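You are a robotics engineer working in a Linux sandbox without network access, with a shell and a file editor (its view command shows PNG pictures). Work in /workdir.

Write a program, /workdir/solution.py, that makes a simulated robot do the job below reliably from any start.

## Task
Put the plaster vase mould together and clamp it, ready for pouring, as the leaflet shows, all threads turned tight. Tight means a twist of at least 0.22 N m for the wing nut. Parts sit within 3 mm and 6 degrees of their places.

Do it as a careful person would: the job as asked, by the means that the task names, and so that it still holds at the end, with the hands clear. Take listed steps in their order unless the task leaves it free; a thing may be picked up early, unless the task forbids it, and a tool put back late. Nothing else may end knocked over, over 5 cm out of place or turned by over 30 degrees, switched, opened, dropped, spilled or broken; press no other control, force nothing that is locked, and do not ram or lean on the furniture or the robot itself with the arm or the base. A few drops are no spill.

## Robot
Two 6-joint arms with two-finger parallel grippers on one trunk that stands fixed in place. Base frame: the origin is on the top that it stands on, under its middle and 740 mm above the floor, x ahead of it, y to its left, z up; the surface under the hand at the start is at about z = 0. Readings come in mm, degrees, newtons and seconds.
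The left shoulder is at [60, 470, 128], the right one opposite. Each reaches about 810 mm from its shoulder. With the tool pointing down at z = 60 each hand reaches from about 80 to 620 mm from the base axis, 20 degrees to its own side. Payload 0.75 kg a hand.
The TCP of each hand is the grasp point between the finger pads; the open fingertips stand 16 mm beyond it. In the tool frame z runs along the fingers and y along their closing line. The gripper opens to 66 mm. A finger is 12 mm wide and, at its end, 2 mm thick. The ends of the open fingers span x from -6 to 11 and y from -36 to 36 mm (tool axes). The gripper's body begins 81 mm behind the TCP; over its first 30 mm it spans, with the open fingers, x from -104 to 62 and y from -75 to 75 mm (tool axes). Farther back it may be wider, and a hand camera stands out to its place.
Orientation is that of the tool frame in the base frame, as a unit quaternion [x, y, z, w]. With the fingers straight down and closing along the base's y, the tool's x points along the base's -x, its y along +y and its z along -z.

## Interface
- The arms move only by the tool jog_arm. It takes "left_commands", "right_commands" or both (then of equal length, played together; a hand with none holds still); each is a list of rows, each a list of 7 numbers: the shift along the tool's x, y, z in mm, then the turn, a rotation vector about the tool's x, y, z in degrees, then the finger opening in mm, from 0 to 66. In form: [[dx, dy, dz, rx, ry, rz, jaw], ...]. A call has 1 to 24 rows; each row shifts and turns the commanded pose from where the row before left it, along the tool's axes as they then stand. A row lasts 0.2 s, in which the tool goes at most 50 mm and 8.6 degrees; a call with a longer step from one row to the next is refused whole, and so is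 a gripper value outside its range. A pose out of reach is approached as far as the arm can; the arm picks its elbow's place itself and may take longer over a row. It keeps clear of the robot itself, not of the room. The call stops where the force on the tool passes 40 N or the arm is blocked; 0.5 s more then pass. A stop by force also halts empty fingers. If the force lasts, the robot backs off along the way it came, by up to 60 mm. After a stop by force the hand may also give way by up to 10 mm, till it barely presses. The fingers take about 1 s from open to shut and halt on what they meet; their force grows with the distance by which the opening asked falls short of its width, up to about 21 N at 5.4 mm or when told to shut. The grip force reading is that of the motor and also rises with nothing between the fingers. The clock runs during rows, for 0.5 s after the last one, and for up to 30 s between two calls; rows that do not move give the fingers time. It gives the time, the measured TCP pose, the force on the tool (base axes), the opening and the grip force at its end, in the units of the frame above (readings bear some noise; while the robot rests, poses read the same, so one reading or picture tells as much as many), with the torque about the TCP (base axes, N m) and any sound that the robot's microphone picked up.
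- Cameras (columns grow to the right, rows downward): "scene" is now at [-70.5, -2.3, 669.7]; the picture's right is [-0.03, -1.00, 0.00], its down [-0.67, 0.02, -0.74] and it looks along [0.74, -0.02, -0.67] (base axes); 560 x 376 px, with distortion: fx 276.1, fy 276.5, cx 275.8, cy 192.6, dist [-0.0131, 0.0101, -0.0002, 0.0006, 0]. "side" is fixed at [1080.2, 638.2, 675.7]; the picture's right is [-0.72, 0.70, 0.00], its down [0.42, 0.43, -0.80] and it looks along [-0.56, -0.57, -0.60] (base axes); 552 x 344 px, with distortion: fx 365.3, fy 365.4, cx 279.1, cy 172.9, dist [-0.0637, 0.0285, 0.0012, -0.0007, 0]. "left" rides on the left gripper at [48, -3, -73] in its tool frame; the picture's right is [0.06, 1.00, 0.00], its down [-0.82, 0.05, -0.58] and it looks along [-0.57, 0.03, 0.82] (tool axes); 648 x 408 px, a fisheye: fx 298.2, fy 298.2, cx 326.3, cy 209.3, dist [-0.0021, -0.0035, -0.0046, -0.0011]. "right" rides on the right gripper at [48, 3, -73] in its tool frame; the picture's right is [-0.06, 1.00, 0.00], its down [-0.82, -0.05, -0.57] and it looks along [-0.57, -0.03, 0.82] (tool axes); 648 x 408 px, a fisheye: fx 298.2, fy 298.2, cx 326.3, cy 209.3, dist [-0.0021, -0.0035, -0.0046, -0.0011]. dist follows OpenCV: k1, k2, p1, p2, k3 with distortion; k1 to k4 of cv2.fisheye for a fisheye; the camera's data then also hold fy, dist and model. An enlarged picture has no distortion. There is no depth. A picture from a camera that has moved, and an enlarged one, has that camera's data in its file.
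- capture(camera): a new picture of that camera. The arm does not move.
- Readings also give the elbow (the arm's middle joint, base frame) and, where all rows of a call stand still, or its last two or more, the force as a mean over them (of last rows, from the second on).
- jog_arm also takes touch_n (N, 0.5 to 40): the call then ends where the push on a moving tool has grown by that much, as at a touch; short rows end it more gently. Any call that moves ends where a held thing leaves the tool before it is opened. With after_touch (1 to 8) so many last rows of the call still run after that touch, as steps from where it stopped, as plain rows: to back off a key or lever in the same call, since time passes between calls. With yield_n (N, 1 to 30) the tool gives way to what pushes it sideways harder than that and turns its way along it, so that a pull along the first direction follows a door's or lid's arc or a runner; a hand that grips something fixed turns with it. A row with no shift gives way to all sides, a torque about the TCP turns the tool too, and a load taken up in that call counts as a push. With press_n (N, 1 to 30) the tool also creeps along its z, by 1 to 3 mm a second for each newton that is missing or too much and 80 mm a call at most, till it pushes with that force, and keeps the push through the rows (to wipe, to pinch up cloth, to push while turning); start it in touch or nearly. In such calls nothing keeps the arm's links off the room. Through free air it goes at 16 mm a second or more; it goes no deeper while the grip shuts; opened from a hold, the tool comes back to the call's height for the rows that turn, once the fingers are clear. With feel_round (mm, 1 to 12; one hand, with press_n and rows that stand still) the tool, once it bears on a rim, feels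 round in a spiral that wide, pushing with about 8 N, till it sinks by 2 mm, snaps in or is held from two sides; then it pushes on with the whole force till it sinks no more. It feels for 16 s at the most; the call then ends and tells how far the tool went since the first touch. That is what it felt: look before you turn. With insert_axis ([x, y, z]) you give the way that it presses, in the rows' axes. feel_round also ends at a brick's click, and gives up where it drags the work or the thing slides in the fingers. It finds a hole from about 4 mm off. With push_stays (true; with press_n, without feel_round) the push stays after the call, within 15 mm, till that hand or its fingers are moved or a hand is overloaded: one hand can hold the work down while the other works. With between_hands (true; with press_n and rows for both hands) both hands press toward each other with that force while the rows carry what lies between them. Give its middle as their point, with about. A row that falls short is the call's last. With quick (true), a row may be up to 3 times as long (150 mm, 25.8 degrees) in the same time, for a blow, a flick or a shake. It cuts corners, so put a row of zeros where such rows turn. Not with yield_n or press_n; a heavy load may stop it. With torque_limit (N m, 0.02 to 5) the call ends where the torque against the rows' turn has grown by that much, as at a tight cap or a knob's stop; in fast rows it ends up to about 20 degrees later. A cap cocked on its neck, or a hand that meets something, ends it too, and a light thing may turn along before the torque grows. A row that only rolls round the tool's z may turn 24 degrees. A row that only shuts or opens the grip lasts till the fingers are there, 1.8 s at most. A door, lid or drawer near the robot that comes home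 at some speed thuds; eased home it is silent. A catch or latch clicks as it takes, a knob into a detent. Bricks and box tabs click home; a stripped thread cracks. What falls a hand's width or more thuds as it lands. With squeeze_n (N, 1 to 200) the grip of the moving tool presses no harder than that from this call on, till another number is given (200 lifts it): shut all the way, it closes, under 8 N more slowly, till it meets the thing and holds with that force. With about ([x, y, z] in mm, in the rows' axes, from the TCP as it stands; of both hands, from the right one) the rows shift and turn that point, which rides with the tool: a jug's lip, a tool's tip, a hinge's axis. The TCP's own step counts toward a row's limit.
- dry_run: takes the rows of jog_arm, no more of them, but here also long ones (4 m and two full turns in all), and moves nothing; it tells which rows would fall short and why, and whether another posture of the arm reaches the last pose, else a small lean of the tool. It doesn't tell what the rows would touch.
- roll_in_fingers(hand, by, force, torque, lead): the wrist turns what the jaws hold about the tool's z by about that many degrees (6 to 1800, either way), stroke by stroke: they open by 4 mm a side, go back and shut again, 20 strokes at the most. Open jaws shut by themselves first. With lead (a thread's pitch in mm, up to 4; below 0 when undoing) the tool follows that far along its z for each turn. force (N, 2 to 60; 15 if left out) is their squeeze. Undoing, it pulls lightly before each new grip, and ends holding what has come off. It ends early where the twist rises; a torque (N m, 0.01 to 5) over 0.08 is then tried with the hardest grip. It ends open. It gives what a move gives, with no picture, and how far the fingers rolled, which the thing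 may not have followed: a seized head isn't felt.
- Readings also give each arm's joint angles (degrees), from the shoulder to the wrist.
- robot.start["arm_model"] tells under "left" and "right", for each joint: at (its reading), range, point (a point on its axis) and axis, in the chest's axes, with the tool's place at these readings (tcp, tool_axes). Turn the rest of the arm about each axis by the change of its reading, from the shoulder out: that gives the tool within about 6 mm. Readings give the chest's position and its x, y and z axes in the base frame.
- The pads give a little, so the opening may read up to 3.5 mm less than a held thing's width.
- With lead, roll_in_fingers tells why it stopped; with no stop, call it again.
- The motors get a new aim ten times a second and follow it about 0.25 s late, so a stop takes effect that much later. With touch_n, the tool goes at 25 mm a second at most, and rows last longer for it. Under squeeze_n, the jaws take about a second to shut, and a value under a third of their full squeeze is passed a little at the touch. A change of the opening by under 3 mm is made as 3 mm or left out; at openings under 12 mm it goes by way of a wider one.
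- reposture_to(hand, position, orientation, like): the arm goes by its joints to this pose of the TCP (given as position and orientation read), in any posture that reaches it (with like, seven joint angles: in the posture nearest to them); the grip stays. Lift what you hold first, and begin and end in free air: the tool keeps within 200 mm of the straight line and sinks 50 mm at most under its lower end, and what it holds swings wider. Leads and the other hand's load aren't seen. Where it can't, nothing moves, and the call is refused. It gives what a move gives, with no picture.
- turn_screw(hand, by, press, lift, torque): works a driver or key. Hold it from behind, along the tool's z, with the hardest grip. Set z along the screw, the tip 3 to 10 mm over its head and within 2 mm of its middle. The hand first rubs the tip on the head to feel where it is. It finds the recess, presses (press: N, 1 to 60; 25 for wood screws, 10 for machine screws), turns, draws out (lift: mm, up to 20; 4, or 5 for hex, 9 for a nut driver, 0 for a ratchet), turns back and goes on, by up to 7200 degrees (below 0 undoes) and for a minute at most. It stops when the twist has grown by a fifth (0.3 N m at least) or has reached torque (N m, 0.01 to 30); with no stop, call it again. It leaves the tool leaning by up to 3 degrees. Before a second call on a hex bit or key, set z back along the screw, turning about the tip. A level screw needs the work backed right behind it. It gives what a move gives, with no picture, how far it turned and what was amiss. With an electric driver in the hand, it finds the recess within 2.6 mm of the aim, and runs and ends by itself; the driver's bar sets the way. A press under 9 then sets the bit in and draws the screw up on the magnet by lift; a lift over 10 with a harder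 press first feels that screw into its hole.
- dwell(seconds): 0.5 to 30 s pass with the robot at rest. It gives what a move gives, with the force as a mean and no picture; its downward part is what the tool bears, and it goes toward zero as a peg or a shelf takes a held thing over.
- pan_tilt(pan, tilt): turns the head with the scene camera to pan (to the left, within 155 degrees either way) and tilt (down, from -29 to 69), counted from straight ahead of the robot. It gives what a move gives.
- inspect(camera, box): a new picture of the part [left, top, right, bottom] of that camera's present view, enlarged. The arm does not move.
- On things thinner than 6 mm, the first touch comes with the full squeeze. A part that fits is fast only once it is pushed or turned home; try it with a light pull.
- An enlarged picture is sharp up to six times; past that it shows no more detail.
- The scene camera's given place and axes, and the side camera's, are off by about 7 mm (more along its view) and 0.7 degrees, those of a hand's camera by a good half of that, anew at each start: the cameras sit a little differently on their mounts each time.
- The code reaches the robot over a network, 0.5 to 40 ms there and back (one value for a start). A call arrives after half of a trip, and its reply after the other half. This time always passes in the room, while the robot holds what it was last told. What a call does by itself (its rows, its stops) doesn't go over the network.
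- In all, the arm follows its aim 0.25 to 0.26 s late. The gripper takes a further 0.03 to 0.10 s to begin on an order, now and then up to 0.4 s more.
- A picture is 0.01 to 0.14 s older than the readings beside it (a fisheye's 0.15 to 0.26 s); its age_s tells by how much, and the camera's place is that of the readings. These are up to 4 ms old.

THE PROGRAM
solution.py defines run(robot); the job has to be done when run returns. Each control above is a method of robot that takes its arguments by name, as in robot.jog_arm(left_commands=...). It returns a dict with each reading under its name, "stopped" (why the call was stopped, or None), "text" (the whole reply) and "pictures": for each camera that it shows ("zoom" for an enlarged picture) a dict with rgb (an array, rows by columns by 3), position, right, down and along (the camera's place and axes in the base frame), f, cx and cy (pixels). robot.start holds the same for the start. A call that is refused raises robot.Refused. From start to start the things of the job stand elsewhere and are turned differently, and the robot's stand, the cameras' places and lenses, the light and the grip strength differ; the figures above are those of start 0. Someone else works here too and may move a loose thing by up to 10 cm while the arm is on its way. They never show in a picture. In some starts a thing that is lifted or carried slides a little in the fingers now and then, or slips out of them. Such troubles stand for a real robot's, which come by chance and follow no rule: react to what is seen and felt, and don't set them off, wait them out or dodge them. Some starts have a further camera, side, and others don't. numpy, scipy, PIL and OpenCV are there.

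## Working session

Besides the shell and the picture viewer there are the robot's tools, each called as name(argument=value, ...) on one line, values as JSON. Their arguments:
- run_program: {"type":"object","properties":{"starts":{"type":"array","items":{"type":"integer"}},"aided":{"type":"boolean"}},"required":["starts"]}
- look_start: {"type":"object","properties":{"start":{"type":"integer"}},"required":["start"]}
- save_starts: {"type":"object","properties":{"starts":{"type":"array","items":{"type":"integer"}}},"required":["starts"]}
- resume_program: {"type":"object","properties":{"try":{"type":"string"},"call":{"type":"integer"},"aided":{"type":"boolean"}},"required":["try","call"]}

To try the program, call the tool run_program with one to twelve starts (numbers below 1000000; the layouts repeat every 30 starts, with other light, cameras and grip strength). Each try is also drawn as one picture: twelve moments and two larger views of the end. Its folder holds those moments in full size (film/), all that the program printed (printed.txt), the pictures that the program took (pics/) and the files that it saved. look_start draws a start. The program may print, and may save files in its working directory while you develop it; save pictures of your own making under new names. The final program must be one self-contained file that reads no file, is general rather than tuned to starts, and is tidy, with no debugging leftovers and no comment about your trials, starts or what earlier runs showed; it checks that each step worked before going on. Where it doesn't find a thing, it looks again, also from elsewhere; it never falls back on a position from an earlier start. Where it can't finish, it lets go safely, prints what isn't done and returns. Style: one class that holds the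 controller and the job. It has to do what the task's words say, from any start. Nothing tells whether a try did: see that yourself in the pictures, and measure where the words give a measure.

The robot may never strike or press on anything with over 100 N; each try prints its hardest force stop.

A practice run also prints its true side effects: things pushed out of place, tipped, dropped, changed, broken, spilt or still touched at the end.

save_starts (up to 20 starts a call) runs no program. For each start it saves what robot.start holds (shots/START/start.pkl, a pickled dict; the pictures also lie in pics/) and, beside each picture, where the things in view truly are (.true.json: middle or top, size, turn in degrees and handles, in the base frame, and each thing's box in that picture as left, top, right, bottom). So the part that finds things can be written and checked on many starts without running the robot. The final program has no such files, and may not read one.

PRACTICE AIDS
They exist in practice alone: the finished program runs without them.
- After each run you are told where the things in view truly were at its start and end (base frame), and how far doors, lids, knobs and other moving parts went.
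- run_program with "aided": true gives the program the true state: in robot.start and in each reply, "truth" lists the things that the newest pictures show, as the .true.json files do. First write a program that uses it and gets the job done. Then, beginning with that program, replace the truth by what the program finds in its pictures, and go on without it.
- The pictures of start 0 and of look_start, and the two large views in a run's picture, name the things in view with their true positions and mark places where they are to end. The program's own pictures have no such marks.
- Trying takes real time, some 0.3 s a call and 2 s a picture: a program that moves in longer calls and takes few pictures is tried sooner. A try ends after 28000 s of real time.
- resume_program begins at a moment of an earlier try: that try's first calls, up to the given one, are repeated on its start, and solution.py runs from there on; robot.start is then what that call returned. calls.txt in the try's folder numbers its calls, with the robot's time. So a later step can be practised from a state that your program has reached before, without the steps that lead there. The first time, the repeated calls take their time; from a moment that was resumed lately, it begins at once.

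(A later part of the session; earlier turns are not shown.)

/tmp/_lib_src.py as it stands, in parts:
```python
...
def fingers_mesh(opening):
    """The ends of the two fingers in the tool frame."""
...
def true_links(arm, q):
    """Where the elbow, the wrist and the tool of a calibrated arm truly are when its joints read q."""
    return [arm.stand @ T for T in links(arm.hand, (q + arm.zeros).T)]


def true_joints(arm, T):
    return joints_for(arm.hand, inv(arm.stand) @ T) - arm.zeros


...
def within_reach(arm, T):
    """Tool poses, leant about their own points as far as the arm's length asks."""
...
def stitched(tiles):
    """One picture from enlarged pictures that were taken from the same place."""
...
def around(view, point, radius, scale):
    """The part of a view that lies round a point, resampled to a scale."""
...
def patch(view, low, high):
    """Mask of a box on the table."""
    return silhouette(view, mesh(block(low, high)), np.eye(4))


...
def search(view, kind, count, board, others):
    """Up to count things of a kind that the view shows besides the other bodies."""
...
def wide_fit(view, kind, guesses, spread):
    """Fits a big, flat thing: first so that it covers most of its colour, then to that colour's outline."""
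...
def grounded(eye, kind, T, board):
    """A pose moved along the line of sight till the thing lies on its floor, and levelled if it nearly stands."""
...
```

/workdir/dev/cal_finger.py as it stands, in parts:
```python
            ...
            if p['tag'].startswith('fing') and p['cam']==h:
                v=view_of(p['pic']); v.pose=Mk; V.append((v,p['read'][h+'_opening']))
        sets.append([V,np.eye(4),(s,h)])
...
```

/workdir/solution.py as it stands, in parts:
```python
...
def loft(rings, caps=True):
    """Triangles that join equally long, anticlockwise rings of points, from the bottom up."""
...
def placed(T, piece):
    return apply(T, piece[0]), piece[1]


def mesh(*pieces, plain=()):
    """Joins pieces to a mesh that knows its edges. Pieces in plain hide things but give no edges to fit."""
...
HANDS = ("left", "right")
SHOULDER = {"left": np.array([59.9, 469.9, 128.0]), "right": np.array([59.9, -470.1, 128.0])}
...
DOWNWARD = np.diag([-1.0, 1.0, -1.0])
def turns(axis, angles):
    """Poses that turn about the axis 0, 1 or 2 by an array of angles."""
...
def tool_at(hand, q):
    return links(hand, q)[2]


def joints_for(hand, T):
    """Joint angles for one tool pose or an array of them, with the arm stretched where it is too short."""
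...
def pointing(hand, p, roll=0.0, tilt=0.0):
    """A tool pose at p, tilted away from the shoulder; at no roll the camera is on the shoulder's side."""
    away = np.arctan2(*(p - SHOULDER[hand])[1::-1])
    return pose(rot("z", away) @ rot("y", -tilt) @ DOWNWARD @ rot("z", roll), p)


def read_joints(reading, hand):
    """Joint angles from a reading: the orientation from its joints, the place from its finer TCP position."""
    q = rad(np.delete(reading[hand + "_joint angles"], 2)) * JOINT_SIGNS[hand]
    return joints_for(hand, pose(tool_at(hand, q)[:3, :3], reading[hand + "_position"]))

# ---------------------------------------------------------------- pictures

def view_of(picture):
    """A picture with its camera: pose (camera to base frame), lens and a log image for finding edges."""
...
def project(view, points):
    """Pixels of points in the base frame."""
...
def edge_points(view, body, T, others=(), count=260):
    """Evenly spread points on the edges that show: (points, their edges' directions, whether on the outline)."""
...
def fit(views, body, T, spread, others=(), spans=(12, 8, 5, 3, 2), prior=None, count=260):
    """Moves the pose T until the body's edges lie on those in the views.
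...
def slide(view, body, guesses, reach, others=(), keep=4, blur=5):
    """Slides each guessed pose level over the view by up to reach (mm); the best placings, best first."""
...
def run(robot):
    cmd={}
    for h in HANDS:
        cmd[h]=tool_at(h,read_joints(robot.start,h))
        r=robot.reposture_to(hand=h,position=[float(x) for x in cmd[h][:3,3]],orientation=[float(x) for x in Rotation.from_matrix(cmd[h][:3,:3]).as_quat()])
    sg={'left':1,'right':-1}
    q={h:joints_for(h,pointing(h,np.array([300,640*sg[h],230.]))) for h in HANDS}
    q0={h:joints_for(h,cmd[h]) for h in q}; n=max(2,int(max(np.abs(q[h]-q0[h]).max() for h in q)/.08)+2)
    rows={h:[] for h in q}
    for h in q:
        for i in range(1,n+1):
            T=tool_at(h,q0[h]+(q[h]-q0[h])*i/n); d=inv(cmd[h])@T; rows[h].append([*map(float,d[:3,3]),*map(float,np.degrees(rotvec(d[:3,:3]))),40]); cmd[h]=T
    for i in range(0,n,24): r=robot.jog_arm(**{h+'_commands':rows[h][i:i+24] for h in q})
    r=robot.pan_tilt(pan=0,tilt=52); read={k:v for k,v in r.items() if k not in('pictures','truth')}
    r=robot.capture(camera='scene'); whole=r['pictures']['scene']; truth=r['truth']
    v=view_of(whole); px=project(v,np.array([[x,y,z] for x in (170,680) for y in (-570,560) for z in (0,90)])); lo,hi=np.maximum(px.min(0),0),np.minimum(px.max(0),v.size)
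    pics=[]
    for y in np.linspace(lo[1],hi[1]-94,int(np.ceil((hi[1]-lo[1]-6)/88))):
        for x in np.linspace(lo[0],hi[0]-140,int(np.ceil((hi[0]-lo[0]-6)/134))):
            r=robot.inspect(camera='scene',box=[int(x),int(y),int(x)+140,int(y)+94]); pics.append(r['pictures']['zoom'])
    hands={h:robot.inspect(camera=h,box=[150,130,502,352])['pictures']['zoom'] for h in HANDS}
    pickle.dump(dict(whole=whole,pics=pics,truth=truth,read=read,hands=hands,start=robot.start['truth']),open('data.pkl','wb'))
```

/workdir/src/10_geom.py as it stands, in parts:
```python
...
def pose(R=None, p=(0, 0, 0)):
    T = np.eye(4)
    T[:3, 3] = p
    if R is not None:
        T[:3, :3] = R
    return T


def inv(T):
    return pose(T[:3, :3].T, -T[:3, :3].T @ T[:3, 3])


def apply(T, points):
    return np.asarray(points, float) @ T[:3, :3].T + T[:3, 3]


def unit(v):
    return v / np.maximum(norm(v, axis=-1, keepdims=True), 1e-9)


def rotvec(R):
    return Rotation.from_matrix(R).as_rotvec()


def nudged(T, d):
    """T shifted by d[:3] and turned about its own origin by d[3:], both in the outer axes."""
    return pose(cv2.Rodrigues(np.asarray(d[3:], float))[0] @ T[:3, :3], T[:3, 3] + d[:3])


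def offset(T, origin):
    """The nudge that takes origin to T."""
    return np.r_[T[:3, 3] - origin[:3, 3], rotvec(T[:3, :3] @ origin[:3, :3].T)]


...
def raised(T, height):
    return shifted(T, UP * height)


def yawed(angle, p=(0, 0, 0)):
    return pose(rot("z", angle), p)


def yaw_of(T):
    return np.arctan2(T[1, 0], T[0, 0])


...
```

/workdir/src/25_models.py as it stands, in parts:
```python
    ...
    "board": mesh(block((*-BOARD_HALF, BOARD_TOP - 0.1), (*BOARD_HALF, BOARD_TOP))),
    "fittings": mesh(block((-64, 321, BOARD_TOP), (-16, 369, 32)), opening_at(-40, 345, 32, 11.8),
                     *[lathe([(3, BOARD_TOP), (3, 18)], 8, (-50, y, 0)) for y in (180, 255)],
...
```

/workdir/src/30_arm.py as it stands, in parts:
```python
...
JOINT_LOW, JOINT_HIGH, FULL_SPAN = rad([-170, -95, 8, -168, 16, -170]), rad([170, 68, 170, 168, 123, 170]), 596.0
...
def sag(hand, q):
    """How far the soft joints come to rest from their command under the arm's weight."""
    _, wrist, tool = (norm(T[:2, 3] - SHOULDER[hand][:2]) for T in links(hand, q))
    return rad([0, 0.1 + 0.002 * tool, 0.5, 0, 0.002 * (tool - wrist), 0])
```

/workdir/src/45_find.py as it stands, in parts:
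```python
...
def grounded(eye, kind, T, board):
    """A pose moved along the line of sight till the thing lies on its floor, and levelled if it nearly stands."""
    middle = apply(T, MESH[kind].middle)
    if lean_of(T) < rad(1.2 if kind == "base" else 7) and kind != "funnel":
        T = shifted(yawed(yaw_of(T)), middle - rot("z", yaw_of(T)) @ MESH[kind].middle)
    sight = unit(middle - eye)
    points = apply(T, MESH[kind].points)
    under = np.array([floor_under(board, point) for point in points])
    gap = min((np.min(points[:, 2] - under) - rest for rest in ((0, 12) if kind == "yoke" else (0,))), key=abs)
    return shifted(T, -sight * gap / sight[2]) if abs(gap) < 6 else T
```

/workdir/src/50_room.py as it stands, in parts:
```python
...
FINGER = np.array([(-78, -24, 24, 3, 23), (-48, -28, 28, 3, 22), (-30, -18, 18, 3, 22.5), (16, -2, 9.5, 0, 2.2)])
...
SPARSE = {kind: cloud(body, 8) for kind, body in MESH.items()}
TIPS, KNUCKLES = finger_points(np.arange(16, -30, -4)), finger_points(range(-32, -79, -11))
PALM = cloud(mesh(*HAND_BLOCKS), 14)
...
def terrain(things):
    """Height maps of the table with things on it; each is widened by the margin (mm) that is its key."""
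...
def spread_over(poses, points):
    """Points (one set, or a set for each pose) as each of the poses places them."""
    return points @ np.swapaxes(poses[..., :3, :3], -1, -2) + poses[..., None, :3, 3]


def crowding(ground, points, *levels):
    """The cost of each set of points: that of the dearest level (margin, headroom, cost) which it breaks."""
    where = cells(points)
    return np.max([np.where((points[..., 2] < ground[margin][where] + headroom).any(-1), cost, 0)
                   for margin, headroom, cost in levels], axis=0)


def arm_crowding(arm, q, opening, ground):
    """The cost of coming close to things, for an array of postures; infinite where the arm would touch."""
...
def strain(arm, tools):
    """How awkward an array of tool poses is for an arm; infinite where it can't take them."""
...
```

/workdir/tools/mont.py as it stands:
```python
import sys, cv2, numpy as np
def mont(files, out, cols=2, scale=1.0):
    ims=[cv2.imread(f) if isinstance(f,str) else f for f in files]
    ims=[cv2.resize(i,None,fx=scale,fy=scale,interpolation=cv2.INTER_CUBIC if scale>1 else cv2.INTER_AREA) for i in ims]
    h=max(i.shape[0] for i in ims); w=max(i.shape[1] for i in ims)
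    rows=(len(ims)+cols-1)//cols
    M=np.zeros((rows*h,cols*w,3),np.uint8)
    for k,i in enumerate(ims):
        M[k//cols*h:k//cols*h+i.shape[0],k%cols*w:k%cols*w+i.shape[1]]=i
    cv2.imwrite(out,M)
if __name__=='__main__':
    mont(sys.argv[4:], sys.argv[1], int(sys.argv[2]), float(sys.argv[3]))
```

```bash
cd /workdir && cat >> src/10_geom.py <<'E'


def between(first, last, part):
    return nudged(first, part * offset(last, first))


def steps_between(first, last, stride, turn):
    """How many steps of at most stride (mm) and turn (degrees) lead from one pose to another."""
    d = offset(last, first)
    return int(max(norm(d[:3]) / stride, norm(d[3:]) / rad(turn))) + 1
E
cat >> src/50_room.py <<'E'


def hand_mesh(opening):
    """The fingers, as they hide things from the hand's camera."""
    return mesh(plain=[loft([[(x, s * (opening / 2 + y), z) for x, y in ((low, inner), (high, inner), (high, outer), (low, outer))[::s]]
                             for z, low, high, inner, outer in FINGER[1:]]) for s in (1, -1)])


def line(arm, first, last, near, stride, turn=5):
    """Postures that take the tool along a straight line, starting out from the posture near."""
    count = steps_between(first, last, stride, turn)
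    poses = np.array([between(first, last, k / count) for k in range(1, count + 1)])
    return np.unwrap(np.vstack([near, true_joints(arm, within_reach(arm, poses))]), axis=0)[1:]


def route(arm, goal, ground, headroom):
    """Postures that take the tool up as far as need be, across and down to a goal."""
    here, end = true_links(arm, arm.q)[2], true_joints(arm, goal)
    load = np.zeros((0, 3)) if arm.load is None else apply(inv(arm.grip.tool), SPARSE[arm.load.kind])
    points = np.vstack([*[at + arm.opening * ways for at, ways in (TIPS, KNUCKLES)], PALM, load])
    options = []
    for height in np.arange(min(here[2, 3], goal[2, 3]), 360, 15):
        up, down = (line(arm, T, raised(T, max(height - T[2, 3], 0)), q, 22) for T, q in ((here, arm.q), (goal, end)))
        up, down = (np.clip(leg, JOINT_LOW - 0.03, JOINT_HIGH + 0.03) for leg in (up, down))
        tools = true_links(arm, np.linspace(up[-1], down[-1], 21))[2]
        count = int(np.ceil(max(norm(np.diff(tools[:, :3, 3], axis=0), axis=1).max() * 20 / 32,
                                np.abs(up[-1] - down[-1]).sum() / rad(11), 1)))
        fine = np.linspace(up[-1], down[-1], 3 * count + 1)
        cost = (crowding(ground, spread_over(true_links(arm, fine)[2], points),
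                         (2, headroom + 2, 100), (8, headroom + 8, 10), (16, headroom + 15, 1)).max()
                + min(arm_crowding(arm, fine, arm.opening, ground).max(), 200) + height / 200)
        options.append((cost, [*up, up[-1], *fine[3::3], *down[::-1], end]))
    return min(options, key=lambda option: option[0])[1]
E
cat > src/57_calibration.py <<'E'


# ---------------------------------------------------------------- calibration

# How far off these may be: the joints' zeros, the arm's stand, and the turn of the hand's camera about the fingertips.
ERROR_SPREAD = np.r_[rad([2, 2, 2, 2.5, 2.5, 2.5]), 8, 8, 6, rad([0.5, 0.5, 1.5, 0.5, 0.5, 0.5])]
SIGHT_NOISE = np.diag(np.r_[0.8, 0.8, 0.8, rad([0.3, 0.3, 0.2])] ** 2)


def with_errors(arm, errors):
    """The calibration of an arm that has these errors."""
    tips, level = pose(None, (3, 0, 12)), pose(None, SHOULDER[arm.hand])
    return Record(hand=arm.hand, zeros=errors[:6], stand=nudged(level, errors[6:12]) @ inv(level),
                  mount=nudged(tips, np.r_[0, 0, 0, errors[12:]]) @ inv(tips) @ arm.plain_mount)


def camera_at(arm, q):
    return true_links(arm, q)[2] @ arm.mount


def sight_error(arm, errors, q, seen, base):
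    """How far from its place the base appears when the camera sees it so, and how that changes with the errors."""
    miss = lambda e: offset(camera_at(with_errors(arm, e), q) @ seen, base)
    here = miss(errors)
    return here, np.array([(miss(errors + 0.01 * e) - here) * 100 for e in np.diag(ERROR_SPREAD)]).T / ERROR_SPREAD


def solve_errors(arm, sightings, base):
    """The errors that explain the sightings of the base best, and their covariance."""
    errors = np.zeros(len(ERROR_SPREAD))
    for _ in range(4):
        certainty = np.diag(ERROR_SPREAD ** -2)
        pull = certainty @ errors
        for q, seen, noise in sightings:
            miss, J = sight_error(arm, errors, q, seen, base)
            weighted = np.linalg.solve(noise, J).T
            certainty, pull = certainty + weighted @ J, pull + weighted @ miss
        errors = errors - np.linalg.solve(certainty, pull)
    return errors, np.linalg.inv(certainty)


def viewpoints(arm, point, distances, ground, count=40):
    """Easy postures, well above everything, from which the hand's camera looks at a point."""
    random = np.random.default_rng(0)
    rolls, leans = turns(2, random.uniform(-np.pi, np.pi, 3000)), Rotation.from_rotvec(random.normal(0, (0.45, 0.45, 0), (3000, 3)))
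    tools = pose(DOWNWARD) @ rolls
    tools[:, :3, :3] = leans.as_matrix() @ tools[:, :3, :3]
    aims = apply(arm.mount, np.outer(random.uniform(*distances, 3000), (0, -0.15, 1)))
    tools[:, :3, 3] = point - np.einsum("nij,nj->ni", tools[:, :3, :3], aims)
    tools = tools[strain(arm, tools) < 2.5]
    q = true_joints(arm, tools)
    clear = crowding(ground, spread_over(tools, np.vstack([TIPS[0], PALM])), (36, 45, 1)) + arm_crowding(arm, q, 60, ground) == 0
    return q[clear][:count]
E
cat > src/60_job.py <<'E'


# ---------------------------------------------------------------- the job

class Trouble(Exception):
    """A step has not gone as it should."""


class MouldJob:
    """Drives the two arms and puts the mould together."""

    DEAD_BAND = rad([0.25, 0.8, 0.6, 0.22, 0.3, 0.35])
    NOTICEABLE = rad([0.035, 0.035, 0.045, 0.1, 0.08, 0.2])
    ORDER = ["side"] * 4 + ["hoop", "collar", "yoke", "nut", "nut", "funnel"]

    def __init__(self, robot):
        self.robot = robot
        self.arms = [Record(hand=hand, zeros=np.zeros(6), stand=np.eye(4), errors=None, load=None, grip=None, jaw=60.0,
                            way=np.zeros(6), band=self.DEAD_BAND.copy(), drift=np.zeros(6)) for hand in HANDS]
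        self.lenses = {name: Record(f=picture["f"], centre=np.array([picture["cx"], picture["cy"]]), size=np.array(picture["rgb"].shape[1::-1]))
                       for name, picture in robot.start["pictures"].items()}
        self.fixtures, self.loose, self.seated = [], [], []
        self.board = self.base = self.scene = None
        self.note(robot.start)

    # ------------------------------------------------------------ moving

    def note(self, reply):
        for arm in self.arms:
            if arm.hand + "_position" in reply:
                arm.q, arm.opening = read_joints(reply, arm.hand), reply[arm.hand + "_opening"]
                arm.moment = np.array(reply[arm.hand + "_moment"])
        return reply

    def call(self, control, **arguments):
        return self.note(getattr(self.robot, control)(**arguments))

    def tool(self, arm):
        return true_links(arm, arm.q)[2]

    def take_charge(self, arm):
        """Makes the arm's present pose its commanded one."""
        arm.aim = tool_at(arm.hand, arm.q)
        self.call("reposture_to", hand=arm.hand, position=arm.aim[:3, 3].tolist(),
                  orientation=Rotation.from_matrix(arm.aim[:3, :3]).as_quat().tolist())
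        arm.wanted, arm.way = arm.q.copy(), np.zeros(6)

    def rows_to(self, arm, q):
        """Rows that bring the soft joints to rest at q: each is led by its friction and held up against its sag."""
        moving = np.abs(q - arm.wanted) > self.NOTICEABLE
        arm.way[moving], arm.wanted[moving] = np.sign(q - arm.wanted)[moving], q[moving]
        aim = tool_at(arm.hand, arm.wanted - sag(arm.hand, arm.wanted) + arm.drift + arm.way * arm.band)
        rows = []
        for left in range(steps_between(arm.aim, aim, 48, 8.4), 0, -1):
            step = inv(arm.aim) @ between(arm.aim, aim, 1 / left)
            rows.append([*step[:3, 3].tolist(), *np.degrees(rotvec(step[:3, :3])).tolist(), arm.jaw])
            arm.aim = arm.aim @ step
        return rows

    def jog(self, arm, rows, **options):
        """Plays rows; gives the reason if they were stopped."""
        for k in range(0, len(rows), 24):
            stopped = self.call("jog_arm", **{arm.hand + "_commands": rows[k:k + 24]}, **options)["stopped"]
            if stopped:
                arm.aim, arm.wanted, arm.way = tool_at(arm.hand, arm.q), arm.q.copy(), np.zeros(6)
                return stopped
        return None

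    def follow(self, arm, path, free=True):
        """Goes through postures. In free air, what is missing at the end corrects the lead of the joints that moved."""
        start = arm.wanted.copy()
        stopped = self.jog(arm, [row for q in [*path, path[-1]] for row in self.rows_to(arm, q)])
        if stopped:
            raise Trouble(f"the {arm.hand} arm was stopped: {stopped}")
        if free:
            short = np.clip(arm.wanted - arm.q, -0.02, 0.02) * (arm.wanted != start)
            band = np.clip(arm.band + 0.25 * arm.way * short, 0.4 * self.DEAD_BAND, 2 * self.DEAD_BAND)
            arm.drift += short - arm.way * (band - arm.band)
            arm.band, arm.wanted = band, arm.wanted - short

    def glide(self, arm, *goals, stride=8, free=True):
        """Takes the tool along straight lines."""
        path, here = [arm.wanted], true_links(arm, arm.wanted)[2]
        for goal in goals:
            path, here = [*path, *line(arm, here, goal, path[-1], stride)], goal
        self.follow(arm, path[1:], free)

    def settle(self, arm, goal, within=0.8, point=(3, 0, 10), stride=8):
        """Glides to a pose and corrects till a point of the tool is there."""
        for _ in range(5):
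            self.glide(arm, goal, stride=stride)
            if norm(apply(self.tool(arm), point) - apply(goal, point)) < within:
                break

    def travel(self, arm, goal):
        """Takes the tool over everything to a pose."""
        self.follow(arm, route(arm, within_reach(arm, goal), self.ground(arm.load), 0 if arm.errors is not None else 30))

    def set_jaw(self, arm, opening, **options):
        arm.jaw = float(opening)
        self.jog(arm, [[0, 0, 0, 0, 0, 0, arm.jaw]] * 2, **options)

    def park(self, arm):
        """Takes an arm out of the head camera's view."""
        goal = pointing(arm.hand, np.array([300, np.sign(SHOULDER[arm.hand][1]) * 640, 230]))
        if norm(tool_at(arm.hand, arm.q)[:3, 3] - goal[:3, 3]) > 60:
            if self.board is None:
                self.follow(arm, np.linspace(arm.q, joints_for(arm.hand, goal), 20)[1:])
            else:
                self.travel(arm, goal)

    # ------------------------------------------------------------ looking

    def things(self, *without):
        every = [*self.fixtures, *([self.base] if self.base else []), *self.seated, *self.loose]
        return [thing for thing in every if not any(thing is other for other in without)]

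    def ground(self, *without):
        return terrain(self.things(*without))

    def bodies(self, *without):
        """What may hide a thing."""
        return [(MESH[thing.kind], thing.pose) for thing in self.things(*without) if thing.kind != "board"]

    def mould(self):
        """The mesh of the base with the parts that sit on it."""
        return mesh(*[placed(inv(self.base.pose) @ thing.pose, (MESH[thing.kind].points, MESH[thing.kind].faces))
                      for thing in (self.base, *self.seated)])

    def move_base(self, T):
        for thing in self.seated:
            thing.pose = T @ inv(self.base.pose) @ thing.pose
        self.base.pose = T

    def overview(self):
        """The table as the head's camera sees it, put together from enlarged pictures."""
        for arm in self.arms:
            self.park(arm)
        if self.scene is None:
            self.call("pan_tilt", pan=0, tilt=52)
            whole = view_of(self.call("capture", camera="scene")["pictures"]["scene"])
            corners = project(whole, np.array([(x, y, z) for x in (170, 680) for y in (-570, 560) for z in (0, 90)]))
            low, high, tile = np.maximum(corners.min(0), 0), np.minimum(corners.max(0), whole.size), np.array([140, 94])
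            xs, ys = map(np.linspace, low, high - tile, np.ceil((high - low - 6) / (tile - 6)).astype(int))
            self.scene = Record(pose=whole.pose, boxes=[[int(x), int(y), int(x + tile[0]), int(y + tile[1])] for x in xs for y in ys])
        view = view_of(stitched([self.call("inspect", camera="scene", box=box)["pictures"]["zoom"] for box in self.scene.boxes]))
        view.pose = self.scene.pose
        view.grey = np.median(view.rgb[patch(view, (330, -280, 11), (580, 280, 12)) > 0], axis=0)
        return view

    def find_fixtures(self, view):
        """Finds the board, which also levels the camera, and the leaflet."""
        guesses = [yawed(0, (455, y, 0)) for y in range(-150, 151, 50)]
        board = wide_fit(view, "board", guesses, (20, 20, 12, 0.02, 0.02, 0.03)).pose
        lever = np.eye(6)
        lever[:3, 3:] = np.cross(np.eye(3), board[:3, 3] - view.pose[:3, 3]).T
        doubt, H = np.diag(np.square([7, 7, 7, 0.012, 0.012, 0.012])), lever[2:5]
        tilt = offset(yawed(yaw_of(board), (*board[:2, 3], 0)), board)[2:5]
        camera = nudged(view.pose, doubt @ H.T @ np.linalg.solve(H @ doubt @ H.T + np.diag(np.square([0.3, 5e-4, 5e-4])), tilt))
        board = camera @ inv(view.pose) @ board
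        view.pose = self.scene.pose = camera
        self.board = yawed(yaw_of(board), (*board[:2, 3], 0))
        guesses = [yawed(rad(a), (x, y, 0)) for a in (-3, 0, 3) for x in range(140, 201, 10) for y in range(-180, 181, 60)]
        leaflet = wide_fit(view, "leaflet", guesses, (10, 20, 0.5, 0.002, 0.002, 0.03)).pose
        self.fixtures = [Record(kind="board", pose=self.board), Record(kind="fittings", pose=self.board), Record(kind="leaflet", pose=leaflet)]

    def survey(self):
        """Brings the places of all loose things up to date from the head's camera."""
        view = self.overview()
        if self.board is None:
            self.find_fixtures(view)
        eye, fittings = view.pose[:3, 3], self.fixtures[1]
        for thing in list(self.loose):
            found = locate(view, thing.kind, [thing.pose], 8, self.bodies(thing, fittings), 0.1, 1)
            if found.score < SEEN and found.share > 0.25:
                self.loose = [other for other in self.loose if other is not thing]
            elif found.score > SEEN and norm(offset(found.pose, thing.pose)[:3]) > 8:
                thing.pose = grounded(eye, thing.kind, found.pose, self.board)
        for kind, count in COUNT.items():
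            missing = count - sum(thing.kind == kind for thing in self.things())
            others = self.bodies(*[fittings] * (kind in ("yoke", "funnel")))
            for T in search(view, kind, missing, self.board, others) if missing else []:
                thing = Record(kind=kind, pose=grounded(eye, kind, T, self.board))
                if kind == "base":
                    self.base = thing
                else:
                    self.loose.append(thing)

    def look(self, arm, points):
        """A picture of some points from the hand's camera."""
        camera, lens = camera_at(arm, arm.q), self.lenses[arm.hand]
        seen = apply(inv(camera), points)
        pixels = lens.centre + lens.f * unit(seen[:, :2]) * np.arctan2(norm(seen[:, :2], axis=1), seen[:, 2])[:, None]
        reach = np.minimum(lens.f * np.array([0.8, 0.64]), lens.size / 2 - 8)
        low, high = (np.clip(p, lens.centre - reach + a, lens.centre + reach - b)
                     for p, a, b in ((pixels.min(0) - 12, 0, 80), (pixels.max(0) + 12, 80, 0)))
        view = view_of(self.call("inspect", camera=arm.hand, box=np.r_[low, high].astype(int).tolist())["pictures"]["zoom"])
        view.pose, view.blockers = camera, [(hand_mesh(arm.opening), self.tool(arm))]
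        return view

    def look_at(self, arm, thing, margin):
        corners = np.array([(x, y, 0) for x in (-margin, margin) for y in (-margin, margin)])
        return self.look(arm, (apply(thing.pose, MESH[thing.kind].points)[:, None] + corners).reshape(-1, 3))

    def measure_mount(self, arm):
        """Finds where the hand's camera sits, from how it sees the fingers."""
        self.set_jaw(arm, 40)
        lens = self.lenses[arm.hand]
        box = np.r_[lens.centre - lens.f * np.array([0.59, 0.27]), lens.centre + lens.f * np.array([0.59, 0.48])]
        view = view_of(self.call("inspect", camera=arm.hand, box=box.astype(int).tolist())["pictures"]["zoom"])
        view.pose = inv(tool_at(arm.hand, arm.q)) @ view.pose
        fingers = fingers_mesh(arm.opening)
        guesses = slide(around(view, np.zeros(3), 45, 2), fingers, [raised(np.eye(4), z) for z in range(-12, 13, 4)], 20, keep=3)
        best = max((fit([view], fingers, T, (8, 8, 10, 0.002, 0.002, 0.006), spans=(30, 20, 12, 8, 5, 3), prior=np.eye(4))
                    for T in guesses), key=lambda found: found.score)
        arm.mount = arm.plain_mount = inv(best.pose) @ view.pose if best.score > SEEN else view.pose

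    def calibrate(self, arm):
        """Learns the errors of an arm's readings by looking at the base from the most telling postures."""
        base, sightings = self.base.pose, []
        errors, doubt = solve_errors(arm, sightings, base)
        options = list(viewpoints(arm, apply(base, (0, 0, 45)), (230, 360), self.ground()))

        def news(q):
            J = sight_error(arm, errors, q, inv(camera_at(arm, q)) @ base, base)[1]
            return np.linalg.slogdet(SIGHT_NOISE + J @ doubt @ J.T)[1] - 0.15 * np.abs(q - arm.q).sum()

        for _ in range(min(9, len(options))):
            self.travel(arm, true_links(arm, options.pop(np.argmax([news(q) for q in options])))[2])
            self.call("dwell", seconds=0.5)
            reach = (50, 30, 15)[min(len(sightings), 2)]
            view = self.look_at(arm, self.base, 0.6 * reach)
            guesses = [raised(base, z * reach) @ yawed(rad(a)) for z in (-0.4, 0, 0.4) for a in (-5, 0, 5)]
            found = locate(view, "base", guesses, reach, self.bodies(self.base), 0.1, 5)
            if found.score > SEEN:
                sightings.append((arm.q, inv(view.pose) @ found.pose, np.linalg.inv(found.certainty) + SIGHT_NOISE))
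                errors, doubt = solve_errors(arm, sightings, base)
                vars(arm).update(vars(with_errors(arm, errors)))
            if len(sightings) == 5:
                arm.errors = errors
                return
        raise Trouble(f"the {arm.hand} hand's camera doesn't find the base")
E
cat > dev/base.py <<'E'


import pickle, time, base64, io
np.set_printoptions(precision=1, suppress=True, linewidth=200)
SHOTS=[0]
def deg(d): return np.r_[d[:3],np.degrees(d[3:])]
_fit=fit; _locate=locate
def shot(view,items,name):
    im=np.clip(view.rgb,0,255).astype(np.uint8)[...,::-1].copy()
    for b,T,others in items:
        e=edge_points(view,b,T,others,400)
        for p,o in zip(project(view,apply(T,e.points)),e.outline):
            cv2.circle(im,tuple(int(round(x*16)) for x in p),14,(0,255,0) if o else (255,0,255),-1,cv2.LINE_AA,4)
    cv2.imwrite(f'{name}.jpg',im,[cv2.IMWRITE_JPEG_QUALITY,88])
def traced(name,show=lambda *a,**k:''):
    old=getattr(MouldJob,name)
    def new(self,*a,**k):
        print(f'[{self.clock:.0f}] {name}',*[x.hand if hasattr(x,'hand') else x.kind if hasattr(x,'kind') else x if isinstance(x,(str,int)) else '' for x in a],flush=True)
        return old(self,*a,**k)
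    setattr(MouldJob,name,new)
_note=MouldJob.note
def note(self,reply):
    self.clock=reply.get('clock',getattr(self,'clock',0)); self.calls=getattr(self,'calls',-1)+1; self.reply=reply
    if reply.get('stopped'): print('   STOPPED',reply['stopped'])
    for k in reply:
        if 'sound' in k or 'heard' in k:
            if reply[k]: print('   SOUND',reply[k])
    if 'truth' in reply: self.truth=reply['truth']
    return _note(self,reply)
MouldJob.note=note
_look=MouldJob.look
def look(self,arm,points):
    v=_look(self,arm,points); SHOTS[0]+=1; v.n=SHOTS[0]; v.items=[]
    pickle.dump(dict(pic=self.reply['pictures']['zoom'],pose=v.pose,tool=self.tool(arm),opening=arm.opening,things=[(t.kind,t.pose) for t in self.things()],truth=getattr(self,'truth',None)),open(f'v{v.n:03d}.pkl','wb'))
    return v
MouldJob.look=look
def logged(view,body,T0,r,others):
    if hasattr(view,'n'):
        kind=next((k for k,m in MESH.items() if m is body),'mould')
        print(f'   v{view.n} {kind} score {r.score:.2f} share {r.share:.2f} moved {deg(offset(r.pose,T0))}',flush=True)
        view.items=[i for i in view.items if i[0] is not body]+[(body,r.pose,others)]; shot(view,view.items,f'v{view.n:03d}')
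DEPTH=[0]
def locate(view,kind,guesses,reach,others=(),*a,**k):
    DEPTH[0]+=1; r=_locate(view,kind,guesses,reach,others,*a,**k); DEPTH[0]-=1
    logged(view,MESH[kind],guesses[len(guesses)//2],r,others); return r
def checkpoint(job,name):
    pickle.dump({k:v for k,v in vars(job).items() if k not in('robot','reply','truth')},open(f'cp_{name}.pkl','wb')); print(f'CHECKPOINT {name} call {job.calls}')
def restore(job,blob):
    vars(job).update(pickle.loads(base64.b64decode(blob))); job.note(job.robot.start); job.calls-=1
E
cat > dev/t5.py <<'E'
for n in ('survey','calibrate'): traced(n)
def run(robot):
    job=MouldJob(robot)
    for arm in job.arms: job.take_charge(arm)
    job.survey(); print([k for k in job.reply], job.reply['text'][:600])
    for t in job.things(): print(t.kind,t.pose[:3,3])
    for arm in job.arms:
        job.measure_mount(arm); job.calibrate(arm); print(np.degrees(arm.errors[:6]),arm.errors[6:9],np.degrees(arm.errors[9:]),np.degrees(arm.band),np.degrees(arm.drift)); job.park(arm)
    print([k for k in job.reply], job.reply['text'])
    checkpoint(job,'cal')
E
cat > tools/mk.sh <<'E'
cd /workdir; cat src/*.py dev/base.py > solution.py
if [ -n "$2" ]; then echo "BLOB='$(base64 -w0 $2)'" >> solution.py; fi
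cat dev/$1.py >> solution.py; python3 -m py_compile solution.py
E
sh tools/mk.sh t5
```

```text
(no output)
```

run_program(starts=[7,24], aided=true)

```text
start 7: the program crashed; ended at 16 s after 18 calls; force stops 0; side effects: none; picture: runs/021_start7/film.png
truly, at the start (base frame, mm): mould base middle [401.0, 14.0, 81.0], turned -105.0 degrees; plaster mould side middle [359.0, -247.0, 50.0], turned -55.0 degrees; plaster mould side middle [479.0, -173.0, 50.0], turned -109.0 degrees; plaster mould side middle [389.0, -329.0, 50.0], turned -71.0 degrees; plaster mould side middle [479.0, -323.0, 50.0], turned -36.0 degrees; mould hoop middle [555.0, 256.0, 20.0], turned -93.0 degrees; plaster mould collar middle [596.0, 449.0, 21.0], turned -44.0 degrees; wooden yoke middle [327.0, 328.0, 29.0], turned 91.0 degrees; slip funnel middle [410.0, 404.0, 41.0], turned 91.0 degrees; wing nut middle [637.0, 42.0, 8.0], turned 132.0 degrees; wing nut middle [399.0, 182.0, 21.0], turned -173.0 degrees; vase mould leaflet middle [161.0, 85.0, 133.0], turned 92.0 degrees; mould ware board middle [458.0, 60.0, 16.0], turned 91.0 degrees
truly, at the end (base frame, mm): mould base middle [401.0, 14.0, 81.0], turned -105.0 degrees; plaster mould side middle [359.0, -247.0, 50.0], turned -55.0 degrees; plaster mould side middle [479.0, -173.0, 50.0], turned -109.0 degrees; plaster mould side middle [389.0, -329.0, 50.0], turned -71.0 degrees; plaster mould side middle [479.0, -323.0, 50.0], turned -36.0 degrees; mould hoop middle [555.0, 256.0, 20.0], turned -93.0 degrees; plaster mould collar middle [596.0, 449.0, 21.0], turned -44.0 degrees; wooden yoke middle [327.0, 328.0, 29.0], turned 91.0 degrees; slip funnel middle [410.0, 404.0, 41.0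], turned 91.0 degrees; wing nut middle [637.0, 42.0, 8.0], turned 132.0 degrees; wing nut middle [399.0, 182.0, 21.0], turned -173.0 degrees

['stopped', 'text', '3.98 times; it has an f, cx and cy of its own', 'truth', 'pictures'] 3.98 times; it has an f, cx and cy of its own
board [469.9  56.4   0. ]
fittings [469.9  56.4   0. ]
leaflet [179.3  49.5  -0. ]
base [415.1  11.2  12. ]
funnel [428.2 403.3  12.1]
hoop [570.6 251.4  12. ]
yoke [341.6 325.7  24. ]
collar [613.  443.9  12. ]
side [ 348.7 -222.5   12.1]
side [ 500.4 -146.    12.1]
side [ 460.8 -308.8   12.1]
side [ 386.6 -301.2   12.1]
nut [413.7 168.4  20.6]
nut [637.7  28.4  11.9]
[16] calibrate left
Traceback (most recent call last):
  File "solution.py", line 1400, in run
    job.measure_mount(arm); job.calibrate(arm); print(np.degrees(arm.errors[:6]),arm.errors[6:9],np.degrees(arm.errors[9:]),np.degrees(arm.band),np.degrees(arm.drift)); job.park(arm)
                            ~~~~~~~~~~~~~^^^^^
  File "solution.py", line 1362, in new
    return old(self,*a,**k)
  File "solution.py", line 1330, in calibrate
    self.travel(arm, true_links(arm, options.pop(np.argmax([news(q) for q in options])))[2])
    ~~~~~~~~~~~^^^^^^^^^^^^^^^^^^^^^^^^^^^^^^^^^^^^^^^^^^^^^^^^^^^^^^^^^^^^^^^^^^^^^^^^^^^^^
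  File "solution.py", line 1198, in travel
    self.follow(arm, route(arm, within_reach(arm, goal), self.ground(arm.load), 0 if arm.errors is not None else 30))
    ~~~~~~~~~~~^^^^^^^^^^^^^^^^^^^^^^^^^^^^^^^^^^^^^^^^^^^^^^^^^^^^^^^^^^^^^^^^^^^^^^^^^^^^^^^^^^^^^^^^^^^^^^^^^^^^^^
  File "solution.py", line 1173, in follow
    stopped = self.jog(arm, [row for q in [*path, path[-1]] for row in self.rows_to(arm, q)])
                                                                       ~~~~~~~~~~~~^^^^^^^^
  File "solution.py", line 1157, in rows_to
    rows.append([*step[:3, 3].tolist(), *np.degrees(rotvec(step[:3, :3])).tolist(), arm.jaw])
                                                    ~~~~~~^^^^^^^^^^^^^^
  File "solution.py", line 44, in rotvec
    return Rotation.from_matrix(R).as_rotvec()
           ~~~~~~~~~~~~~~~~~~~~^^^
  File "scipy/spatial/transform/_rotation.pyx", line 1143, in scipy.spatial.transform._rotation.Rotation.from_matrix
ValueError: Non-positive determinant (left-handed or null coordinate frame) in rotation matrix 0: [[ 1.5e+24  1.7e+24 -4.0e+23]
 [ 1.7e+24  1.9e+24 -4.5e+23]
 [-4.0e+23 -4.5e+23  1.1e+23]].

start 24: the program crashed; ended at 16 s after 16 calls; force stops 0; side effects: none; picture: runs/021_start24/film.png
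truly, at the start (base frame, mm): mould base middle [398.0, -213.0, 81.0], turned 97.0 degrees; plaster mould side middle [541.0, -169.0, 50.0], turned -105.0 degrees; plaster mould side middle [611.0, -359.0, 50.0], turned -40.0 degrees; plaster mould side middle [441.0, -372.0, 50.0], turned 98.0 degrees; plaster mould side middle [614.0, -78.0, 50.0], turned 43.0 degrees; mould hoop middle [575.0, 226.0, 20.0], turned -169.0 degrees; plaster mould collar middle [530.0, 369.0, 21.0], turned -9.0 degrees; wooden yoke middle [327.0, 238.0, 29.0], turned 91.0 degrees; slip funnel middle [411.0, 314.0, 41.0], turned 91.0 degrees; wing nut middle [420.0, 217.0, 21.0], turned 159.0 degrees; wing nut middle [592.0, 40.0, 21.0], turned -149.0 degrees; vase mould leaflet middle [164.0, -36.0, 133.0], turned 89.0 degrees; mould ware board middle [457.0, -30.0, 16.0], turned 91.0 degrees
truly, at the end (base frame, mm): mould base middle [398.0, -213.0, 81.0], turned 97.0 degrees; plaster mould side middle [541.0, -169.0, 50.0], turned -105.0 degrees; plaster mould side middle [611.0, -359.0, 50.0], turned -40.0 degrees; plaster mould side middle [441.0, -372.0, 50.0], turned 98.0 degrees; plaster mould side middle [614.0, -78.0, 50.0], turned 43.0 degrees; mould hoop middle [575.0, 226.0, 20.0], turned -169.0 degrees; plaster mould collar middle [530.0, 369.0, 21.0], turned -9.0 degrees; wooden yoke middle [327.0, 238.0, 29.0], turned 91.0 degrees; slip funnel middle [411.0, 314.0, 41.0], turned 91.0 degrees; wing nut middle [420.0, 217.0, 21.0], turned 159.0 degrees; wing nut middle [592.0, 40.0, 21.0], turned -149.0 degrees
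oke [321.6 240.2  24. ]
collar [524.8 372.2  12. ]
side [ 441.1 -404.3   12.1]
side [ 545.3 -135.4   12.1]
side [ 581.6 -337.3   12.1]
side [ 596.1 -100.1    4.5]
nut [411.3 209.   20.5]
nut [593.8  32.6  20.7]
[16] calibrate left
Traceback (most recent call last):
  File "solution.py", line 1400, in run
    job.measure_mount(arm); job.calibrate(arm); print(np.degrees(arm.errors[:6]),arm.errors[6:9],np.degrees(arm.errors[9:]),np.degrees(arm.band),np.degrees(arm.drift)); job.park(arm)
                            ~~~~~~~~~~~~~^^^^^
  File "solution.py", line 1362, in new
    return old(self,*a,**k)
  File "solution.py", line 1330, in calibrate
    self.travel(arm, true_links(arm, options.pop(np.argmax([news(q) for q in options])))[2])
    ~~~~~~~~~~~^^^^^^^^^^^^^^^^^^^^^^^^^^^^^^^^^^^^^^^^^^^^^^^^^^^^^^^^^^^^^^^^^^^^^^^^^^^^^
  File "solution.py", line 1198, in travel
    self.follow(arm, route(arm, within_reach(arm, goal), self.ground(arm.load), 0 if arm.errors is not None else 30))
    ~~~~~~~~~~~^^^^^^^^^^^^^^^^^^^^^^^^^^^^^^^^^^^^^^^^^^^^^^^^^^^^^^^^^^^^^^^^^^^^^^^^^^^^^^^^^^^^^^^^^^^^^^^^^^^^^^
  File "solution.py", line 1173, in follow
    stopped = self.jog(arm, [row for q in [*path, path[-1]] for row in self.rows_to(arm, q)])
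                                                                       ~~~~~~~~~~~~^^^^^^^^
  File "solution.py", line 1156, in rows_to
    step = inv(arm.aim) @ between(arm.aim, aim, 1 / left)
                          ~~~~~~~^^^^^^^^^^^^^^^^^^^^^^^^
  File "solution.py", line 84, in between
    return nudged(first, part * offset(last, first))
                                ~~~~~~^^^^^^^^^^^^^
  File "solution.py", line 54, in offset
    return np.r_[T[:3, 3] - origin[:3, 3], rotvec(T[:3, :3] @ origin[:3, :3].T)]
                                           ~~~~~~^^^^^^^^^^^^^^^^^^^^^^^^^^^^^^
  File "solution.py", line 44, in rotvec
    return Rotation.from_matrix(R).as_rotvec()
           ~~~~~~~~~~~~~~~~~~~~^^^
  File "scipy/spatial/transform/_rotation.pyx", line 1143, in scipy.spatial.transform._rotation.Rotation.from_matrix
ValueError: Non-positive determinant (left-handed or null coordinate frame) in rotation matrix 0: [[ 1.5e+27 -2.4e+25  1.9e+26]
 [-1.9e+26  3.1e+24 -2.5e+25]
 [ 2.5e+26 -4.0e+24  3.2e+25]].
```

```bash
cd /workdir && python3 - <<'E'
p='src/60_job.py'; s=open(p).read()
s=s.replace('''        rows = []
        for left in range(steps_between(arm.aim, aim, 48, 8.4), 0, -1):
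            step = inv(arm.aim) @ between(arm.aim, aim, 1 / left)
            rows.append([*step[:3, 3].tolist(), *np.degrees(rotvec(step[:3, :3])).tolist(), arm.jaw])
            arm.aim = arm.aim @ step
        return rows
''','''        poses = [between(arm.aim, aim, part) for part in np.linspace(0, 1, steps_between(arm.aim, aim, 48, 8.4) + 1)]
        steps, arm.aim = [inv(a) @ b for a, b in zip(poses, poses[1:])], aim
        return [[*step[:3, 3].tolist(), *np.degrees(rotvec(step[:3, :3])).tolist(), arm.jaw] for step in steps]
''')
open(p,'w').write(s)
p='src/57_calibration.py'; s=open(p).read()
s=s.replace("8, 8, 6, rad","12, 10, 6, rad"); open(p,'w').write(s)
p='src/45_find.py'; s=open(p).read()
s=s.replace("if abs(gap) < 6 else T","if abs(gap) < (6 if kind in (\"nut\", \"funnel\") else 10) else T"); open(p,'w').write(s)
E
sed -i "s/; print(\[k for k in job.reply\], job.reply\['text'\]\[:600\])//; /for t in job.things()/d" dev/t5.py; sh tools/mk.sh t5
```

```text
(no output)
```

run_program(starts=[7], aided=true)

```text
start 7: the program ran to its end; ended at 130 s after 64 calls; force stops 0; side effects: none; picture: runs/022_start7/film.png
truly, at the start (base frame, mm): mould base middle [401.0, 14.0, 81.0], turned -105.0 degrees; plaster mould side middle [359.0, -247.0, 50.0], turned -55.0 degrees; plaster mould side middle [479.0, -173.0, 50.0], turned -109.0 degrees; plaster mould side middle [389.0, -329.0, 50.0], turned -71.0 degrees; plaster mould side middle [479.0, -323.0, 50.0], turned -36.0 degrees; mould hoop middle [555.0, 256.0, 20.0], turned -93.0 degrees; plaster mould collar middle [596.0, 449.0, 21.0], turned -44.0 degrees; wooden yoke middle [327.0, 328.0, 29.0], turned 91.0 degrees; slip funnel middle [410.0, 404.0,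 41.0], turned 91.0 degrees; wing nut middle [637.0, 42.0, 8.0], turned 132.0 degrees; wing nut middle [399.0, 182.0, 21.0], turned -173.0 degrees; vase mould leaflet middle [161.0, 85.0, 133.0], turned 92.0 degrees; mould ware board middle [458.0, 60.0, 16.0], turned 91.0 degrees
truly, at the end (base frame, mm): mould base middle [401.0, 14.0, 81.0], turned -105.0 degrees; plaster mould side middle [359.0, -247.0, 50.0], turned -55.0 degrees; plaster mould side middle [479.0, -173.0, 50.0], turned -109.0 degrees; plaster mould side middle [389.0, -329.0, 50.0], turned -71.0 degrees; plaster mould side middle [479.0, -323.0, 50.0], turned -36.0 degrees; mould hoop middle [555.0, 256.0, 20.0], turned -93.0 degrees; plaster mould collar middle [596.0, 449.0, 21.0], turned -44.0 degrees; wooden yoke middle [327.0, 328.0, 29.0], turned 91.0 degrees; slip funnel middle [410.0, 404.0, 41.0], turned 91.0 degrees; wing nut middle [637.0, 42.0, 8.0], turned 132.0 degrees; wing nut middle [399.0, 182.0, 21.0], turned -173.0 degrees
[2] survey
[17] calibrate left
   v1 base score 0.75 share 0.83 moved [-21.9  15.4 -11.2   3.2   0.6  -1.2]
   v2 base score 0.71 share 0.80 moved [ 4.7  4.1  1.6  1.2 -0.6  0.8]
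   v3 base score 0.73 share 0.88 moved [ 1.9  0.2  1.1  0.  -0.6 -0.4]
   v4 base score 0.67 share 0.72 moved [ 1.3 -1.1  0.7 -0.3 -0.1  0. ]
   v5 base score 0.75 share 0.78 moved [-0.4 -1.2  1.5  0.2  0.2 -0.2]
[ 0.4 -0.2 -0.1 -3.1 -2.1  0.6] [ 9.7  2.3 -1.1] [0.1 0.3 0.2 0.4 0.1 0. ] [0.4 0.5 0.5 0.4 0.2 0.4] [ 0.   0.4 -0.1 -0.4  0.  -0.2]
[71] calibrate right
   v6 base score 0.74 share 0.84 moved [-19.  -10.2  -9.3  -2.5   0.    3. ]
   v7 base score 0.74 share 0.95 moved [ 2.9 -0.3  2.9 -0.2 -0.4 -0.8]
   v8 base score 0.71 share 0.72 moved [ 0.4 -0.6  0.6  0.2 -0.  -0. ]
   v9 base score 0.65 share 0.93 moved [ 2.5  1.6 -0.1  0.4 -0.4  0.3]
   v10 base score 0.72 share 0.97 moved [-0.8 -0.2 -0.7 -0.2 -0.1  0. ]
[-0.9 -0.  -0.1  2.4 -2.3  0.1] [ 0.6 -1.7  0.6] [-0.2  0.1 -0.5 -0.   0.1 -0. ] [0.2 0.5 0.5 0.4 0.1 0.5] [-0.1  0.1 -0.5  0.1  0.4 -0. ]
['stopped', 'text', 'clock', 'left_position', 'left_orientation', 'left_wrist_force', 'left_mean force', 'left_moment', 'left_opening', 'left_grasp_force', 'left_joint angles', 'left_elbow', 'right_position', 'right_orientation', 'right_wrist_force', 'right_mean force', 'right_moment', 'right_opening', 'right_grasp_force', 'right_joint angles', 'right_elbow', "right joints allow a turn about the tool's z of", 'chest position', 'chest axes', 'head pan, tilt', 'truth', 'pictures'] clock: 130.3
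left_position: [278.7, 641.5, 234.8]
left_orientation: [-0.305, 0.952, 0.02, -0.022]
left_wrist_force: [0.9, 0.2, 0.0]
left_mean force: [0.72, -0.03, -0.09]
left_moment: [0.03, -0.04, 0.06]
left_opening: 40.0
left_grasp_force: 0.0
left_joint angles: [-36.0, -14.2, 0.0, 104.1, -2.9, 91.9, -0.6]
left_elbow: [46.8, 461.2, 433.1]
right_position: [289.8, -634.6, 232.6]
right_orientation: [0.291, 0.956, -0.013, -0.025]
right_wrist_force: [6.9, -3.2, 4.1]
right_mean force: [6.78, -2.84, 2.76]
right_moment: [-0.01, -0.06, -0.09]
right_opening: 40.0
right_grasp_force: 0.1
right_joint angles: [-34.0, -13.0, 0.0, 103.3, -2.3, 92.0, -0.2]
right_elbow: [52.1, -464.9, 434.0]
right joints allow a turn about the tool's z of: [170.0, -170.0]
chest position: [-0.0, 0.1, 128.0]
chest axes: [[1.0, 0.0, 0.0], [0.0, 1.0, 0.0], [0.0, 0.0, 1.0]]
head pan, tilt: [0.1, 52.0]
CHECKPOINT cal call 64
```

```bash
cd /workdir && ls runs/022_start7 | tr '\n' ' '; python3 tools/mont.py view/a.png 2 0.8 runs/022_start7/v00[2479].jpg; python3 -c "
import pickle
for i in (2,4,9):
    p=pickle.load(open(f'runs/022_start7/v00{i}.pkl','rb'))['pic']; print(p['rgb'].shape,p['f'],p['cx'],p['cy'])"; sed -n 18,34p runs/022_start7/calls.txt | cut -c1-150
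```

```text
calls.txt cp_cal.pkl film film.png pics printed.txt solution.py v001.jpg v001.pkl v002.jpg v002.pkl v003.jpg v003.pkl v004.jpg v004.pkl v005.jpg v005.pkl v006.jpg v006.pkl v007.jpg v007.pkl v008.jpg v008.pkl v009.jpg v009.pkl v010.jpg v010.pkl (648, 648, 3) 604.3 280.2 439.7
(648, 648, 3) 820.8 504.1 492.0
(648, 648, 3) 702.7 283.8 499.3
18 16.7 s inspect
19 22.5 s jog_arm
20 24.4 s jog_arm
21 25.4 s dwell
22 25.4 s inspect
23 31.1 s jog_arm
24 33.5 s jog_arm
25 34.5 s dwell
26 34.5 s inspect
27 40.1 s jog_arm
28 41.1 s dwell
29 41.1 s inspect
30 46.9 s jog_arm
31 51.2 s jog_arm
32 52.2 s dwell
33 52.2 s inspect
34 57.9 s jog_arm
```

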